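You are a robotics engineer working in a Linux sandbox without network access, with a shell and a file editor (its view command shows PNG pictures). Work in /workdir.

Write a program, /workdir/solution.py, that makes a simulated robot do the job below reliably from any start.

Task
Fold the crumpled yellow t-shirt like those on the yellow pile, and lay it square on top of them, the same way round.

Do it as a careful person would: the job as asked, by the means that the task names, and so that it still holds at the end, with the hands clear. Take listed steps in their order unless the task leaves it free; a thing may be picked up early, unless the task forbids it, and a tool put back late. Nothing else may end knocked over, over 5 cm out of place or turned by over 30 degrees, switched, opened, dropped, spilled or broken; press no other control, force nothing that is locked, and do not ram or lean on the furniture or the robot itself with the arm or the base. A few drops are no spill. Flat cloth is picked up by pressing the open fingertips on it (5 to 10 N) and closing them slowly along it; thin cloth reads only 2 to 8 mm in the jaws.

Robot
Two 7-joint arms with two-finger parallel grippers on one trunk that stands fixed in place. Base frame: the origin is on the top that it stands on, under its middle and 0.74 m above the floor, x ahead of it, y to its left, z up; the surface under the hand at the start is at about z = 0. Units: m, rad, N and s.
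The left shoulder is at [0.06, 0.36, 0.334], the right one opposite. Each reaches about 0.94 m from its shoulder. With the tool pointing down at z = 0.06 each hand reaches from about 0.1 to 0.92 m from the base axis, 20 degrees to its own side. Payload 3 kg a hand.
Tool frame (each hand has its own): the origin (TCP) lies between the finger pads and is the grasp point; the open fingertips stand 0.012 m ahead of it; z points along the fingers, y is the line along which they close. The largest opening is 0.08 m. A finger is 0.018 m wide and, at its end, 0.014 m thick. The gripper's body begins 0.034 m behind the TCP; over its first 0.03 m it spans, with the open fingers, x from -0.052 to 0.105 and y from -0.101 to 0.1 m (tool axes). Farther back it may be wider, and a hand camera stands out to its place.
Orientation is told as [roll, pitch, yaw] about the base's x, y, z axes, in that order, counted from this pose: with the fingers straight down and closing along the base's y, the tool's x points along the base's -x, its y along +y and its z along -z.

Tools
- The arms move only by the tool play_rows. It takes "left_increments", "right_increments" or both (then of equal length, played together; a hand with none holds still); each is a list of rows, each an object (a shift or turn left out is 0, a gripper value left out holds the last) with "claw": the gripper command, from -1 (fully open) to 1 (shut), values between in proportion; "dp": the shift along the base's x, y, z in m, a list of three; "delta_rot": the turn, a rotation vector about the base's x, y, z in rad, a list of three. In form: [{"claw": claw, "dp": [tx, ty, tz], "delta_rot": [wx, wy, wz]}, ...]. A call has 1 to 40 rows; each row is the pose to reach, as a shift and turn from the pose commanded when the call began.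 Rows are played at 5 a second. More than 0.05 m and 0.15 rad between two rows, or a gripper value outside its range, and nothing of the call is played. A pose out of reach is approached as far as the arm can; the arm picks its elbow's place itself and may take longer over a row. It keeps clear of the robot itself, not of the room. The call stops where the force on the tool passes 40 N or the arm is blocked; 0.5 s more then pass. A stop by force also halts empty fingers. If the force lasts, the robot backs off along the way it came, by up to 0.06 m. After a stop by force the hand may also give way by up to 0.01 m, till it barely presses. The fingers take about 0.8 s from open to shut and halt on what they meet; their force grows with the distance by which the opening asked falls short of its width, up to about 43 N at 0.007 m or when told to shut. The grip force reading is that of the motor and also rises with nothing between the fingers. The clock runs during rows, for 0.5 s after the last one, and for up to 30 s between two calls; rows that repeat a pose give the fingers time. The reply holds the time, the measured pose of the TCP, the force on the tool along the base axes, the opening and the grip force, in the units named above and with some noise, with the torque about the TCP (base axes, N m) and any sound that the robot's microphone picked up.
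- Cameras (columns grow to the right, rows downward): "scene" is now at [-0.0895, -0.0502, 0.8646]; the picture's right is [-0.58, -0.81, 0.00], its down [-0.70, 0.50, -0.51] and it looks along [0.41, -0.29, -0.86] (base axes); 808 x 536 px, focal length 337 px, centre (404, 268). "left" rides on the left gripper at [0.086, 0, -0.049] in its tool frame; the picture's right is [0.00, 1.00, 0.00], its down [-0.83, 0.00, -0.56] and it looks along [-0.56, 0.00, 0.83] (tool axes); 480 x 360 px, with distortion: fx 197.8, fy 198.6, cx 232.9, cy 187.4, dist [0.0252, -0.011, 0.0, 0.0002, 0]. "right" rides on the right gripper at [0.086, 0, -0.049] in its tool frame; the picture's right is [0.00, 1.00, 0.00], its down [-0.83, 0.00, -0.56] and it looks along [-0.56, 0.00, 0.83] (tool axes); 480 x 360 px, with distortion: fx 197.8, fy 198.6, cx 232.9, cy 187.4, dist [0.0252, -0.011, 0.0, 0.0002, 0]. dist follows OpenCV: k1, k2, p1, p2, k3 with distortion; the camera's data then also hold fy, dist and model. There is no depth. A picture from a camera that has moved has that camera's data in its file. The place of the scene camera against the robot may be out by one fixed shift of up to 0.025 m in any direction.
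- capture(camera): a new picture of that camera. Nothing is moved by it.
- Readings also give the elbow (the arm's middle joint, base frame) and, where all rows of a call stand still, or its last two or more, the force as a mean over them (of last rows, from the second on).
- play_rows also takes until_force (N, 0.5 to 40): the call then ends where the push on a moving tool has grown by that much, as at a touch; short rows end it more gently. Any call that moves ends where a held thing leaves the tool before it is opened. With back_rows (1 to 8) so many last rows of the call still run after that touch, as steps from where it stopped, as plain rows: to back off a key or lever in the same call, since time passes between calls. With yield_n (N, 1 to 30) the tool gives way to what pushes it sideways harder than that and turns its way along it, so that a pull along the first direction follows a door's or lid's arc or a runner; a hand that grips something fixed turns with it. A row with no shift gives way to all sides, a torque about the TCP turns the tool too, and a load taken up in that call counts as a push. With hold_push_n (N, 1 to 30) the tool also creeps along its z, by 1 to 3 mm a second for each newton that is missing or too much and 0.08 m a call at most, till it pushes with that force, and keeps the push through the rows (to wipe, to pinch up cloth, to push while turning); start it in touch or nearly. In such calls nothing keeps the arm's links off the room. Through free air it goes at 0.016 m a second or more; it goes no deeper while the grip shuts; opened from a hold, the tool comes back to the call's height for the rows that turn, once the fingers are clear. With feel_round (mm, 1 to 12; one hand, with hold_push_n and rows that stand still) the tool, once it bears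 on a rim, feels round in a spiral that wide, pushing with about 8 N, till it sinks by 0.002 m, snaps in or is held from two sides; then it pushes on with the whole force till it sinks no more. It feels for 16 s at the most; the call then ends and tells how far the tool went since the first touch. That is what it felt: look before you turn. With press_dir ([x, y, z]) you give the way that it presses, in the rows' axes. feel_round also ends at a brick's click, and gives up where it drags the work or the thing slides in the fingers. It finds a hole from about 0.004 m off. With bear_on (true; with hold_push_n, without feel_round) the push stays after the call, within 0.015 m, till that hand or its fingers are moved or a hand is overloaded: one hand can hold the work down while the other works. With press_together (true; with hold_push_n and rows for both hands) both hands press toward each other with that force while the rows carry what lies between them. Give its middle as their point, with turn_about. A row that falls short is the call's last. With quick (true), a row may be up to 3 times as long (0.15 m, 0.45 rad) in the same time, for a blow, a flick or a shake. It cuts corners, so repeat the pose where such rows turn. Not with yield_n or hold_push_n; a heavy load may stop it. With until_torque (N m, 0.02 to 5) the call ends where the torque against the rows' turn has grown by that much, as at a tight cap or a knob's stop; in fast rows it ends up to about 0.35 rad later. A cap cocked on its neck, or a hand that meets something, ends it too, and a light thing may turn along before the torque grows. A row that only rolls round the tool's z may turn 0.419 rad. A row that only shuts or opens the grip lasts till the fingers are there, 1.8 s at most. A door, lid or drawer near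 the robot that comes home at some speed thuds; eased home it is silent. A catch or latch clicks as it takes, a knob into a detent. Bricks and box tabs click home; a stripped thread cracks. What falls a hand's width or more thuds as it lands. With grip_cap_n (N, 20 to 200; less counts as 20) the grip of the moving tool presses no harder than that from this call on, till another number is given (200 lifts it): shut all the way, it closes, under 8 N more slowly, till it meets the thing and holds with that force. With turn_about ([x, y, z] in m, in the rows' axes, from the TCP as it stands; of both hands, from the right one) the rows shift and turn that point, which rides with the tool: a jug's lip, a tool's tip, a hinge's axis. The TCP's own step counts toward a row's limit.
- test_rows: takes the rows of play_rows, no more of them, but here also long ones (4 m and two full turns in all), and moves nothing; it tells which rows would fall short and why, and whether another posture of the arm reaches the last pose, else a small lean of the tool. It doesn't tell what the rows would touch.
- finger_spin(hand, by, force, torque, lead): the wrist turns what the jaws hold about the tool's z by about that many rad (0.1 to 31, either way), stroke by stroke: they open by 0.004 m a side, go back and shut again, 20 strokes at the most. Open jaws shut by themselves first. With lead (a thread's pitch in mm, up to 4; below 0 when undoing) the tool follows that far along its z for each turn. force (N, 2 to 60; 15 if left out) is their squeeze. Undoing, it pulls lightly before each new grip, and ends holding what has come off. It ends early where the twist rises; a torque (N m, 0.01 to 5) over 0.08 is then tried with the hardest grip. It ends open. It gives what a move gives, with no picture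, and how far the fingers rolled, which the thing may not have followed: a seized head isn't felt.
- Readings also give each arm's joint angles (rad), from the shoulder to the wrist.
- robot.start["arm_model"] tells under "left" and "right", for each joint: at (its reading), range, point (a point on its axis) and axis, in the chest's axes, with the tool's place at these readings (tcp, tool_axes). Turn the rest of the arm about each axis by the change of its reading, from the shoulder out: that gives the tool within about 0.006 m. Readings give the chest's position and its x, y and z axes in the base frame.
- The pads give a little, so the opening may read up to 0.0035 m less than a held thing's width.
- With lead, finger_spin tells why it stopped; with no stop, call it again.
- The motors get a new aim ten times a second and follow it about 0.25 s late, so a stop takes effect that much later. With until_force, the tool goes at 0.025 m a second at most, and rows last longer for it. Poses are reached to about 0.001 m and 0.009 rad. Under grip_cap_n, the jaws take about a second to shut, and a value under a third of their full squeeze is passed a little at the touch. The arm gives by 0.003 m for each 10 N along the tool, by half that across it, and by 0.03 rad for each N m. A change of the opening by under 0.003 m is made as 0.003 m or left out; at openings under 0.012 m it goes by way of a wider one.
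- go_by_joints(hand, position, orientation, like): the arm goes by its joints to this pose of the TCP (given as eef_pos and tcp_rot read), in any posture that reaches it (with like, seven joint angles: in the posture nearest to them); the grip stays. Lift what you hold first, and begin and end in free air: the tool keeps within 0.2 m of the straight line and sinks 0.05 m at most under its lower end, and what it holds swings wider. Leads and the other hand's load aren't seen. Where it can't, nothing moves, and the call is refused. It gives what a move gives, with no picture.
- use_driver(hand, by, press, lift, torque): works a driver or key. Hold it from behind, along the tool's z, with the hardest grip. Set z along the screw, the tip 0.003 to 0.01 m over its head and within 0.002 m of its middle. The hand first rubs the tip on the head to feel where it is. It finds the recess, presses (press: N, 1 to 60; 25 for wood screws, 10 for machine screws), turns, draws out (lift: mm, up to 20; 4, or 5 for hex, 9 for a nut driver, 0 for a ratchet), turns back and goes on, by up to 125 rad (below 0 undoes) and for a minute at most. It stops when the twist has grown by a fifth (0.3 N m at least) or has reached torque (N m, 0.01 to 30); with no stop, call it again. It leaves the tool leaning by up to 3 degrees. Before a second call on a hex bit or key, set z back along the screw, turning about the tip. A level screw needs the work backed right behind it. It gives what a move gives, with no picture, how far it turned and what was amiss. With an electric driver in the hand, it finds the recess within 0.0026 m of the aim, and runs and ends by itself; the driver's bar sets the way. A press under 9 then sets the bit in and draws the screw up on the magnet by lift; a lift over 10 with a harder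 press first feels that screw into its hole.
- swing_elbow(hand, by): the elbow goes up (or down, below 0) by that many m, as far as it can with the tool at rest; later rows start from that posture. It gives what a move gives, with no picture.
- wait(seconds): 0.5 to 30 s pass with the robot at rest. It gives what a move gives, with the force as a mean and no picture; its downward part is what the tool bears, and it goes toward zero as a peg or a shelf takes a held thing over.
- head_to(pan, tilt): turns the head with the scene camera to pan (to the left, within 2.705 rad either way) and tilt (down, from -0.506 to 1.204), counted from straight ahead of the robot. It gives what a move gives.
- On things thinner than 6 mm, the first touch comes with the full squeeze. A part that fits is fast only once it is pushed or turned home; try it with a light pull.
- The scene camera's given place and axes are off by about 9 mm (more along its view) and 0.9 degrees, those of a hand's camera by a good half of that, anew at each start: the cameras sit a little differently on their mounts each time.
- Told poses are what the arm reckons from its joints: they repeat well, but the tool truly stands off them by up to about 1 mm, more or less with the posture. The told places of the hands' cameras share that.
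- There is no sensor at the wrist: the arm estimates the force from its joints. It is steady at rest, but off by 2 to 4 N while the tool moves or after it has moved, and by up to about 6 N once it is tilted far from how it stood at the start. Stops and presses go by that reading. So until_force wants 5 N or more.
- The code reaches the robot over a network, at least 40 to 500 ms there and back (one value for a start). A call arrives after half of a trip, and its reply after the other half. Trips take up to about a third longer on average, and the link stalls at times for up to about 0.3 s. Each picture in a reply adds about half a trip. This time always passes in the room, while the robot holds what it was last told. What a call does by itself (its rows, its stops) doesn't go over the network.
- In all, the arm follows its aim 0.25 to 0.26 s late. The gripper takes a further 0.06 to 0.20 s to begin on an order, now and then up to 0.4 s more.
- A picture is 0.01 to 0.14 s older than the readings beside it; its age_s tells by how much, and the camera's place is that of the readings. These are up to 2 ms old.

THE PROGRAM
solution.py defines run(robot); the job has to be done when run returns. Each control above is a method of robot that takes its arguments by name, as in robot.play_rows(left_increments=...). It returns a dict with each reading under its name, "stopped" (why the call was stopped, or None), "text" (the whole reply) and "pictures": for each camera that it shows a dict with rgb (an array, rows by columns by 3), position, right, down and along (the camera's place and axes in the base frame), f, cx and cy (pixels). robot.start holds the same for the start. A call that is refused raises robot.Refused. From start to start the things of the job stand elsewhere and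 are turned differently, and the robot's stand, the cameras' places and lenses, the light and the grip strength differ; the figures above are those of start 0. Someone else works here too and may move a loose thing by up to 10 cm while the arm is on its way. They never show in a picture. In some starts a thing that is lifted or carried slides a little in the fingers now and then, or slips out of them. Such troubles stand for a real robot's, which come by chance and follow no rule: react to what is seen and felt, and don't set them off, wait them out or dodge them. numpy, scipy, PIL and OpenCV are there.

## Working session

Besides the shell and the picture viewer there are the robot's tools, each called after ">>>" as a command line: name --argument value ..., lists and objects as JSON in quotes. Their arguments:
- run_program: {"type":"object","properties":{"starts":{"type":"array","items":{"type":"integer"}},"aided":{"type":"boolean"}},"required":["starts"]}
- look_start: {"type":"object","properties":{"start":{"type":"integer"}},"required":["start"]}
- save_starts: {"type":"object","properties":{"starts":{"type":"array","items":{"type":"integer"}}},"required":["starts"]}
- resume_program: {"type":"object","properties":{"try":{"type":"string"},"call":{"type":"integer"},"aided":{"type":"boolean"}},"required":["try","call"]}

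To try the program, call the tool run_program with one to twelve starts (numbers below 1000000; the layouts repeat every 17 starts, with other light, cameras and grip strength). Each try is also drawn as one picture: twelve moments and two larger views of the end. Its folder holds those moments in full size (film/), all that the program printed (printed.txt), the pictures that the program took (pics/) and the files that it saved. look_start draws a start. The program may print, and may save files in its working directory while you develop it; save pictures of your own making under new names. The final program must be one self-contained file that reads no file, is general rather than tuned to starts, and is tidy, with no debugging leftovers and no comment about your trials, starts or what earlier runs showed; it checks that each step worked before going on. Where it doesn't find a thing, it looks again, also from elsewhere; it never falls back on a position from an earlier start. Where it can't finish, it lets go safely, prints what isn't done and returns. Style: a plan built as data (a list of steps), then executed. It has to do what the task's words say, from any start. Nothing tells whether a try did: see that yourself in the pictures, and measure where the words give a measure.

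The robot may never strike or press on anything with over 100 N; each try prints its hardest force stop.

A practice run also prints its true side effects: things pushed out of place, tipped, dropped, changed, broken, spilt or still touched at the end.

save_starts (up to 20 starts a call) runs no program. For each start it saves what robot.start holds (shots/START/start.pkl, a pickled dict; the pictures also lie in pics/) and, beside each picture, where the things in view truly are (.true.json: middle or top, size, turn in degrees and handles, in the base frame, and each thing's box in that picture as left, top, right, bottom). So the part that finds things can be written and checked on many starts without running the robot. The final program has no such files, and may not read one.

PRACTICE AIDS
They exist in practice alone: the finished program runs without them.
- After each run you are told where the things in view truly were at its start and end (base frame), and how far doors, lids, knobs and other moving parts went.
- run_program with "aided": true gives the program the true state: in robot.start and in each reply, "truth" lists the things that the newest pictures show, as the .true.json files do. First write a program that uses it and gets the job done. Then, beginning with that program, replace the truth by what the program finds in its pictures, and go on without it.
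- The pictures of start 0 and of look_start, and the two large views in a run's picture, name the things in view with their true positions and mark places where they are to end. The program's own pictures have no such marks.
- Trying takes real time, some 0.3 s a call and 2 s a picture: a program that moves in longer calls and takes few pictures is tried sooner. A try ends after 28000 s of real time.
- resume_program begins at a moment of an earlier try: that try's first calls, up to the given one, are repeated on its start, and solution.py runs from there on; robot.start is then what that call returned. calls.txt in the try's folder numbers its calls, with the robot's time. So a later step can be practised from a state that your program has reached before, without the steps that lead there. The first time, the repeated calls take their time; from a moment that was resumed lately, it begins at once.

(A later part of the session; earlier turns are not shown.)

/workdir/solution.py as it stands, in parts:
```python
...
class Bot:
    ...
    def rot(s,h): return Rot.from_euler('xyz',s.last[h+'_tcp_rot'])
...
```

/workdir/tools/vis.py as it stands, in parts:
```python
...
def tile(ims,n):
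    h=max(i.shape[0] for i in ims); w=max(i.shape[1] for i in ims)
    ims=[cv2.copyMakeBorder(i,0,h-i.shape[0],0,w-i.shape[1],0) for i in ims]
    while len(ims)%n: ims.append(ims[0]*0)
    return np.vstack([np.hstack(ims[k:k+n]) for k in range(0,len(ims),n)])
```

View /workdir/pics/o.png

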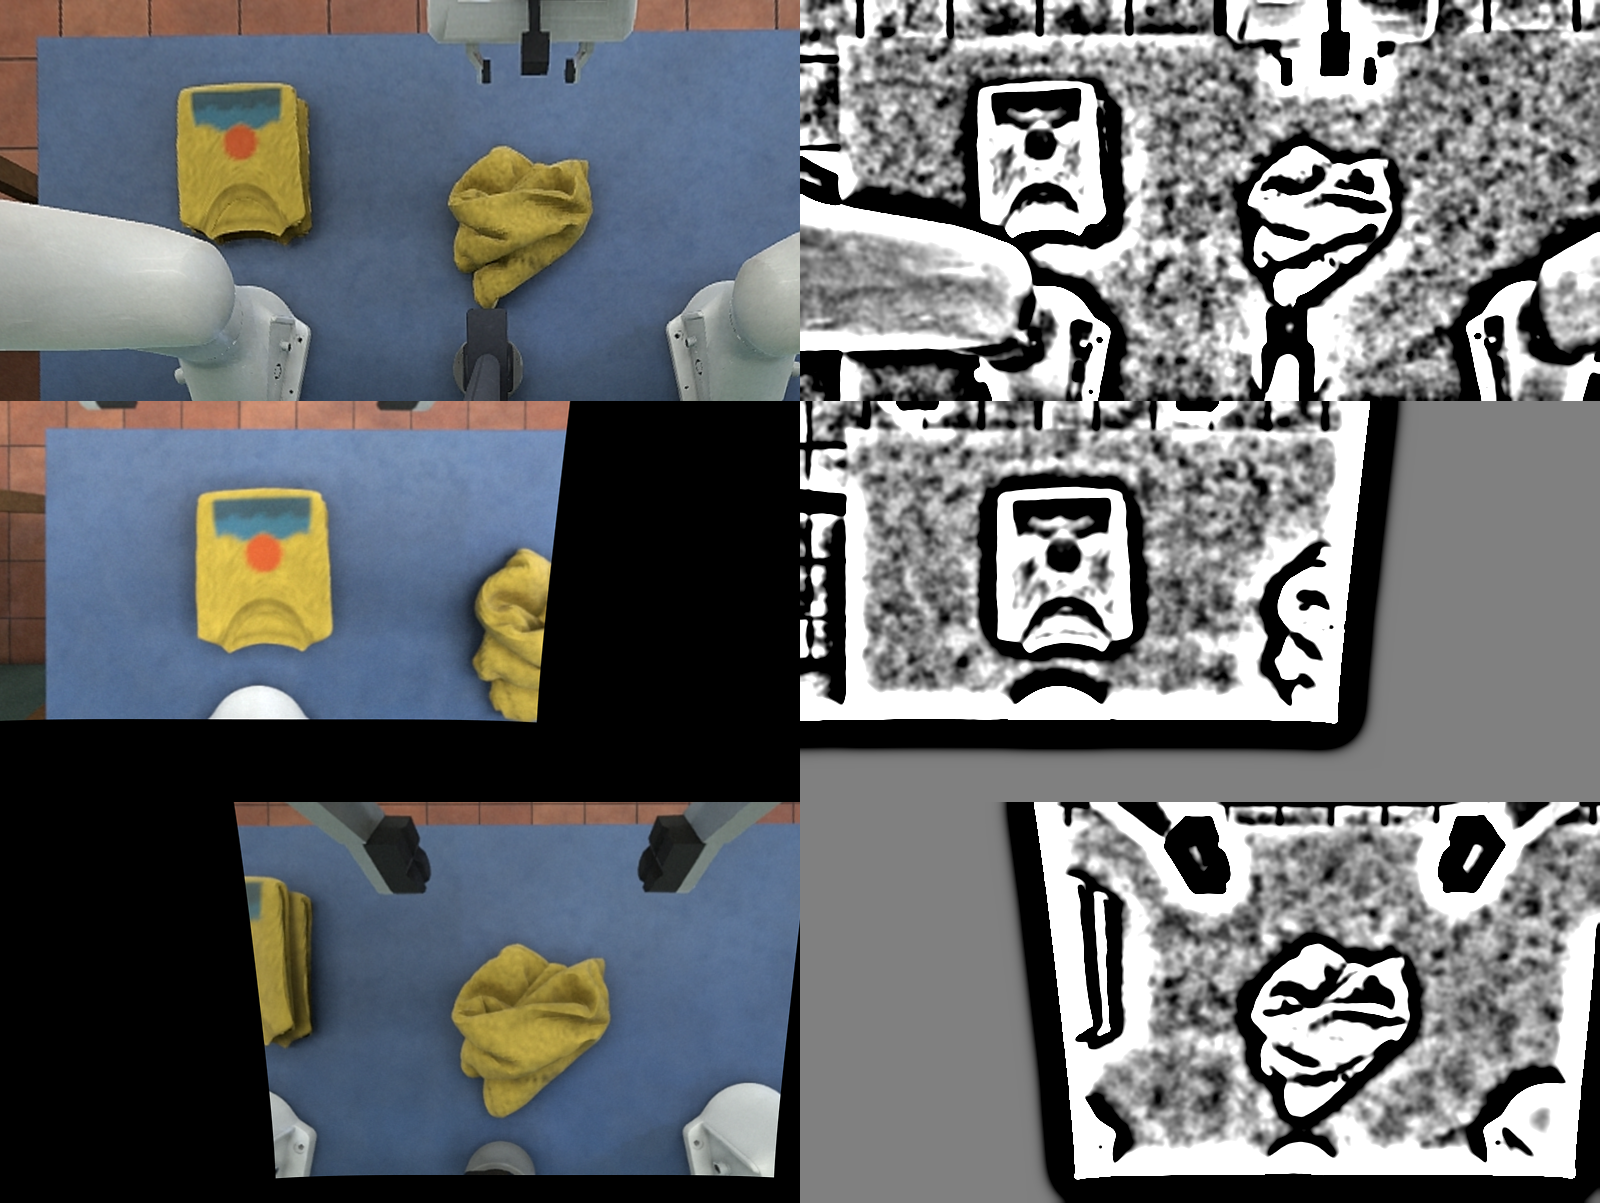

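```bash
cd /workdir; mkdir -p src; cat > src/motion.py <<'E'
import math
import time
from collections import namedtuple

import cv2
import numpy as np
from scipy import ndimage, optimize
from scipy.spatial.transform import Rotation

HANDS = ("left", "right")
SIDE = {"left": 1.0, "right": -1.0}
TOOL_DOWN = np.diag([-1.0, 1.0, -1.0])
MAX_ROWS = 40
ROW_TIME = 0.2

Pose = namedtuple("Pose", "pos rot")


def pose(xy, z, yaw, lean=(0.0, 0.0)):
    """A tool pose; lean tips the fingers toward that horizontal direction by its length in rad."""
    tip = Rotation.from_rotvec([lean[1], -lean[0], 0.0])
    return Pose(np.array([xy[0], xy[1], z], float), tip * Rotation.from_rotvec([0.0, 0.0, yaw]))


def claw_for(opening):
    return float(np.clip(1.0 - opening / 0.04, -1.0, 1.0))


class Arms:
    """Queues rows for both hands and plays them in as few calls as possible."""

    def __init__(self, robot):
        self.robot = robot
        self.state = robot.start
        self.aim = {hand: self.measured(hand) for hand in HANDS}
        self.queue = []

    def measured(self, hand):
        return Pose(np.array(self.state[hand + "_eef_pos"], float),
                    Rotation.from_euler("xyz", self.state[hand + "_tcp_rot"]))

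    def width(self, hand):
        return self.state[hand + "_width"]

    def last(self, hand):
        return self.queue[-1][0][hand] if self.queue else self.aim[hand]

    def to(self, goals, speed=0.24, rows=1, opening=None):
        """Queues a straight move; a speed over 0.25 m/s uses the robot's long rows."""
        start = {hand: self.last(hand) for hand in HANDS}
        goals = {hand: goals.get(hand, start[hand]) for hand in HANDS}
        turn = {hand: (goals[hand].rot * start[hand].rot.inv()).as_rotvec() for hand in HANDS}
        step = speed * ROW_TIME
        for hand in HANDS:
            rows = max(rows, math.ceil(np.linalg.norm(goals[hand].pos - start[hand].pos) / step),
                       math.ceil(np.linalg.norm(turn[hand]) / max(2.4 * step, 0.12)))
        claws = {hand: claw_for(gap) for hand, gap in (opening or {}).items()}
        for k in range(1, rows + 1):
            share = k / rows
            row = {hand: Pose(start[hand].pos + share * (goals[hand].pos - start[hand].pos),
                              Rotation.from_rotvec(share * turn[hand]) * start[hand].rot) for hand in HANDS}
            self.queue.append((row, claws, speed > 0.25))
        return self

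    def rest(self, seconds, opening=None):
        return self.to({}, rows=max(1, round(seconds / ROW_TIME)), opening=opening)

    def play(self, **options):
        """Plays the queue; returns why it was stopped, or None."""
        queue, self.queue = self.queue, []
        for first in range(0, len(queue), MAX_ROWS):
            part = queue[first:first + MAX_ROWS]
            request = dict(options, quick=True) if any(row[2] for row in part) else dict(options)
            for hand in HANDS:
                aim = self.aim[hand]
                rows = []
                for poses, claws, _ in part:
                    row = {"dp": (poses[hand].pos - aim.pos).tolist(),
                           "delta_rot": (poses[hand].rot * aim.rot.inv()).as_rotvec().tolist()}
                    if hand in claws:
                        row["claw"] = claws[hand]
                    rows.append(row)
                if any("claw" in row or np.abs(row["dp"] + row["delta_rot"]).max() > 1e-6 for row in rows):
                    request[hand + "_increments"] = rows
            if not any(hand + "_increments" in request for hand in HANDS):
                self.state = self.robot.wait(seconds=max(0.5, ROW_TIME * len(part)))
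                continue
            self.state = self.robot.play_rows(**request)
            stopped = self.state["stopped"]
            for hand in HANDS:
                goal, actual = part[-1][0][hand], self.measured(hand)
                lost = stopped or np.linalg.norm(goal.pos - actual.pos) > 0.012
                self.aim[hand] = actual if lost and hand + "_increments" in request else goal
            if stopped:
                return stopped
        return None
E
cat > src/dev.py <<'E'


class Log:
    """development wrapper"""
    def __init__(self, robot):
        self._r = robot; self.start = robot.start; self.Refused = robot.Refused; self.t0 = time.time(); self.n = 0
        self.truth = robot.start.get('truth')
    def shirt(self):
        return [t for t in self.truth if 'own_corners' in t][0]
    def __getattr__(self, name):
        f = getattr(self._r, name)
        def g(**kw):
            res = f(**kw); self.n += 1
            s = f"#{self.n} {name} {kw.get('camera','')} real {time.time()-self.t0:.0f} clock {res.get('clock')} {res.get('stopped') or ''}"
            if 'clock' in res:
                for h in HANDS:
                    if name != 'play_rows' or h + '_increments' in kw:
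                        s += f"\n      {h[0]} {res[h+'_eef_pos']} {res[h+'_tcp_rot']} F{res[h+'_ft_force']} w{res[h+'_width']} g{res[h+'_gripper_force']} q{res[h+'_joint angles']}"
                extra = [l for l in res['text'].split('\n') if not l.startswith(('left', 'right', 'chest', 'clock', 'head'))]
                if extra: s += '\n      ' + str(extra)
            if res.get('truth'):
                if any('own_corners' in t for t in res['truth']):
                    self.truth = res['truth']; t = self.shirt()
                    if 'clock' in res: s += f"\n      T {t['own_corners']} neck {t['neck']} open {t['lies_open']} top {t['top_z']}"
            print(s, flush=True)
            return res
        return g
E
cat > src/exp.py <<'E'


def run(robot):
    robot = Log(robot); a = Arms(robot)
    YL, YR = -math.pi/2, math.pi/2
    robot.head_to(pan=0, tilt=1.0)
    a.to(dict(left=pose((0.40,0.3),0.3,YL), right=pose((0.267,-0.13),0.12,YR)),speed=0.5)
    a.to(dict(right=pose((0.267,-0.13),0.024,YR))).rest(0.2).rest(0.2,dict(right=0)).play()
    a.to(dict(right=pose((0.33,0.08),0.46,YR)),speed=0.4).rest(0.4)
    a.to(dict(right=pose((0.33,0.08),0.36,YR))).to(dict(right=pose((0.33,-0.3),0.08,YR)),speed=0.3)
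    a.play()
    robot.capture(camera='scene'); robot.capture(camera='left')
    c=np.array(robot.shirt()['own_corners'])
    k=int(np.argmax(c[:2,1])); p=c[k,:2]-[0,0.012]
    a.to(dict(left=pose(p,0.08,YL)),speed=0.5,opening=dict(left=0.06,right=0.08)).to(dict(left=pose(p,0.016,YL),right=pose((0.4,-0.4),0.3,YR)),speed=0.4).rest(0.2).play()
    robot.capture(camera='left')
    a.rest(0.2,dict(left=0)).play()
    robot.capture(camera='left')
    a.to(dict(left=pose((0.33,-0.25),0.62,YL),right=pose((0.4,-0.6),0.3,YR)),speed=0.4).rest(0.4).play()
    robot.capture(camera='scene'); robot.capture(camera='right')
    a.to(dict(left=pose((0.33,-0.25),0.48,YL))).to(dict(left=pose((0.36,0.25),0.14,YL),right=pose((0.4,-0.4),0.3,YR)),speed=0.3).play()
    robot.capture(camera='scene'); robot.capture(camera='right')
E
cat src/motion.py src/dev.py src/exp.py > solution.py
cat > tools/show.py <<'E'
import sys,glob,re
sys.path.insert(0,'/workdir/tools')
from vis import *
run=sorted(glob.glob(f'/workdir/runs/{int(sys.argv[1]):03d}_*'))[0]
fs=sorted(glob.glob(run+'/pics/*.png'))
lo=int(sys.argv[2]) if len(sys.argv)>2 else 1; hi=int(sys.argv[3]) if len(sys.argv)>3 else 9999
fs=[f for f in fs if lo<=int(f.split('/')[-1][:3])<=hi]
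ims=[]
for f in fs:
    im=cv2.imread(f)
    im=cv2.resize(im,(640,int(640*im.shape[0]/im.shape[1])),interpolation=cv2.INTER_AREA if 'scene' in f else cv2.INTER_CUBIC)
    cv2.putText(im,f.split('/')[-1],(5,20),0,.6,(0,255,255),2); ims.append(im)
cv2.imwrite('/workdir/pics/o.png',tile(ims,3)); print([f.split('/')[-1] for f in fs])
E
```

```text
(no output)
```

>>> run_program --starts '[4]' --aided true

```text
start 4: the program ran to its end; ended at 30 s after 15 calls; force stops 0; side effects: child tee is still touched; picture: runs/005_start4/film.png
truly, at the start (base frame, m): yellow t-shirt middle [0.218, -0.042, 0.026], its own corners (two of the hem, then the upper outer ends) [[0.199, -0.044, 0.001], [0.254, -0.082, 0.001], [0.289, -0.105, 0.005], [0.127, -0.004, 0.001]], the middle of its top edge [0.267, -0.146, 0.001], 24% lying open; folded yellow t-shirt middle [0.305, 0.355, 0.031], turned 91.0 degrees
truly, at the end (base frame, m): yellow t-shirt middle [0.358, 0.051, 0.028], its own corners (two of the hem, then the upper outer ends) [[0.358, 0.255, 0.123], [0.375, 0.157, 0.001], [0.343, -0.071, 0.001], [0.393, 0.024, 0.001]], the middle of its top edge [0.321, -0.118, 0.005], 33% lying open; folded yellow t-shirt middle [0.305, 0.355, 0.031], turned 91.0 degrees; folded yellow t-shirt middle [0.295, 0.351, 0.01], turned 89.0 degrees
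0.421]
      T [[0.201, -0.046, 0.001], [0.26, -0.08, 0.001], [0.296, -0.102, 0.007], [0.126, -0.007, 0.001]] neck [0.278, -0.161, 0.019] open 0.23 top 0.067
#3 play_rows  real 60 clock 15.0 
      r [0.3299, -0.3003, 0.0792] [0.003, -0.002, 1.573] F[0.7, 0.2, -0.7] w0.0061 g13.2 q[-0.857, -0.18, 1.351, 3.032, 0.869, 0.234, -1.939]
      T [[0.25, 0.02, 0.002], [0.307, 0.004, 0.002], [0.351, -0.18, 0.001], [0.334, -0.148, 0.001]] neck [0.339, -0.333, 0.072] open 0.32 top 0.103
#4 capture scene real 62 clock None 
#5 capture left real 64 clock None 
#6 play_rows  real 78 clock 18.3 
      l [0.2502, 0.0074, 0.0181] [0.011, -0.002, -1.566] F[0.3, 0.6, 6.8] w0.0601 g0.0 q[0.956, 0.375, 0.059, 2.663, -0.29, 0.101, -0.267]
      r [0.3997, -0.3999, 0.2999] [0.002, 0.002, 1.573] F[2.5, -0.4, 0.8] w0.0796 g0.1 q[-0.843, -0.787, 0.693, 2.716, 0.518, 1.14, -2.121]
      T [[0.249, 0.019, 0.002], [0.308, 0.004, 0.001], [0.351, -0.18, 0.001], [0.334, -0.148, 0.001]] neck [0.339, -0.362, 0.009] open 0.36 top 0.058
#7 capture left real 80 clock None 
#8 play_rows  real 92 clock 21.0 
      l [0.2509, 0.0075, 0.0176] [0.004, 0.0, -1.571] F[1.9, -1.3, 5.1] w0.0065 g17.2 q[0.939, 0.377, 0.073, 2.66, -0.288, 0.108, -0.278]
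      T [[0.249, 0.014, 0.001], [0.29, 0.006, 0.001], [0.351, -0.179, 0.001], [0.333, -0.148, 0.001]] neck [0.34, -0.362, 0.01] open 0.33 top 0.059
#9 capture left real 94 clock None 
#10 play_rows  real 109 clock 24.7 
      l [0.3241, -0.232, 0.5792] [0.001, -0.004, -1.571] F[0.3, -1.7, -1.5] w0.0065 g16.3 q[1.03, 0.642, 0.347, 0.478, -0.232, 2.035, -0.365]
      r [0.3994, -0.6004, 0.2993] [0.002, 0.002, 1.573] F[1.6, 1.0, -0.4] w0.0796 g0.0 q[-1.159, -0.415, 0.525, 2.534, 0.243, 0.984, -2.379]
      T [[0.322, -0.227, 0.563], [0.279, -0.197, 0.35], [0.347, -0.209, 0.126], [0.352, -0.194, 0.271]] neck [0.294, -0.309, 0.189] open 0.11 top 0.594
#11 capture scene real 111 clock None 
#12 capture right real 113 clock None 
#13 play_rows  real 130 clock 29.3 
      l [0.3598, 0.2502, 0.1395] [0.001, -0.004, -1.571] F[-0.2, 0.7, -0.1] w0.0065 g17.2 q[0.297, -0.271, 0.065, 2.979, 0.047, 0.431, -1.255]
      r [0.3997, -0.4, 0.3] [0.002, 0.004, 1.571] F[1.1, -0.7, 0.9] w0.0796 g0.0 q[-0.831, -0.782, 0.682, 2.716, 0.508, 1.136, -2.11]
      T [[0.358, 0.256, 0.123], [0.375, 0.157, 0.001], [0.343, -0.071, 0.001], [0.393, 0.024, 0.001]] neck [0.321, -0.118, 0.005] open 0.33 top 0.155
#14 capture scene real 132 clock None 
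#15 capture right real 134 clock None
```

```bash
cd /workdir; head -12 runs/005_start4/printed.txt; python3 tools/show.py 5
```

```text
#1 head_to  real 1 clock 1.3 
      l [0.5126, 0.1477, 0.357] [0.0, 0.0, 0.0] F[-0.1, -0.3, 0.1] w0.0799 g0.1 q[0.326, -0.161, 0.108, 2.189, 0.019, 1.114, 0.424]
      r [0.5533, -0.3921, 0.3091] [0.0, 0.0, 0.0] F[0.0, -0.1, 0.2] w0.0799 g0.0 q[-0.082, -0.133, 0.016, 2.285, 0.003, 0.99, -0.068]
      T [[0.199, -0.044, 0.001], [0.254, -0.082, 0.001], [0.289, -0.105, 0.005], [0.127, -0.004, 0.001]] neck [0.267, -0.146, 0.001] open 0.24 top 0.073
#2 play_rows  real 32 clock 9.1 
      l [0.3998, 0.2997, 0.2997] [0.0, 0.0, -1.569] F[0.1, -1.1, -1.1] w0.0799 g0.0 q[0.417, -0.621, -0.237, 2.735, -0.161, 1.021, -1.26]
      r [0.2668, -0.1296, 0.0241] [0.004, 0.002, 1.573] F[1.6, -0.1, 1.8] w0.0065 g13.0 q[0.787, 0.26, -0.061, 2.922, -0.424, -0.04, -0.421]
      T [[0.201, -0.046, 0.001], [0.26, -0.08, 0.001], [0.296, -0.102, 0.007], [0.126, -0.007, 0.001]] neck [0.278, -0.161, 0.019] open 0.23 top 0.067
#3 play_rows  real 60 clock 15.0 
      r [0.3299, -0.3003, 0.0792] [0.003, -0.002, 1.573] F[0.7, 0.2, -0.7] w0.0061 g13.2 q[-0.857, -0.18, 1.351, 3.032, 0.869, 0.234, -1.939]
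      T [[0.25, 0.02, 0.002], [0.307, 0.004, 0.002], [0.351, -0.18, 0.001], [0.334, -0.148, 0.001]] neck [0.339, -0.333, 0.072] open 0.32 top 0.103
#4 capture scene real 62 clock None 
['006_scene.png', '007_left.png', '009_left.png', '012_left.png', '014_scene.png', '015_right.png', '017_scene.png', '018_right.png']
```

View /workdir/pics/o.png

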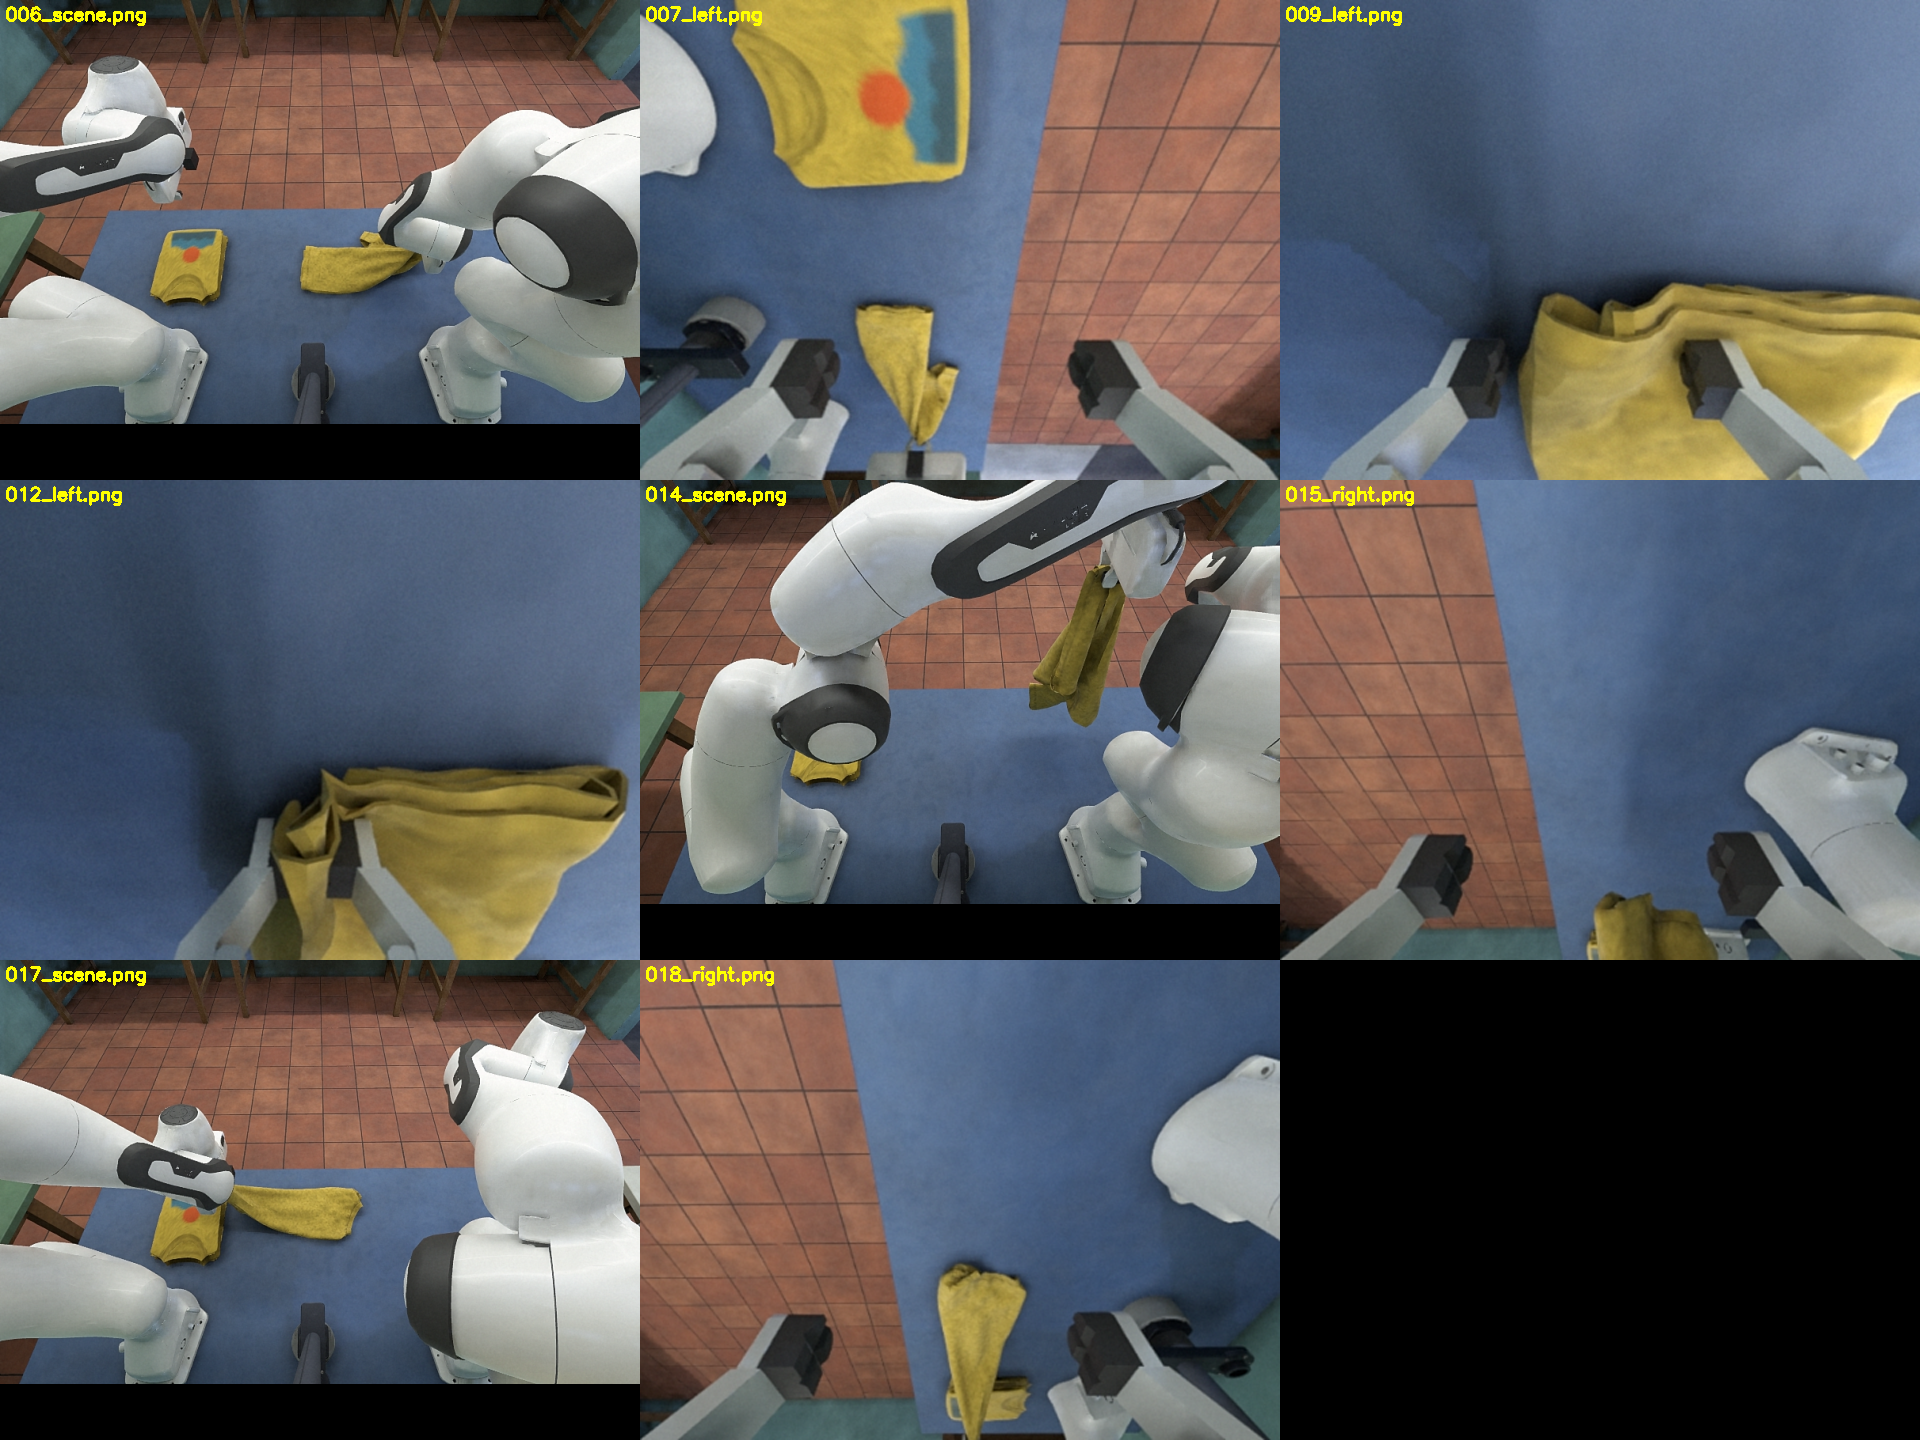

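```bash
cd /workdir; cat > src/exp.py <<'E'


def run(robot):
    print(time.strftime('%H:%M:%S'))
    robot = Log(robot); a = Arms(robot)
    YL, YR = -math.pi/2, math.pi/2
    robot.head_to(pan=0, tilt=1.1)
    a.to(dict(left=pose((0.44,0.42),0.30,0,(-0.5,0)), right=pose((0.44,-0.22),0.30,0,(-0.5,0))),speed=0.5).rest(0.4).play()
    for c in ('scene','left','right'): robot.capture(camera=c)
    a.to(dict(left=pose((0.36,0.22),0.28,YL), right=pose((0.36,-0.28),0.28,YR)),speed=0.5).rest(0.4).play()
    for c in ('scene','left','right'): robot.capture(camera=c)
    print(time.strftime('%H:%M:%S'))
E
cat src/motion.py src/dev.py src/exp.py > solution.py
```

```text
(no output)
```

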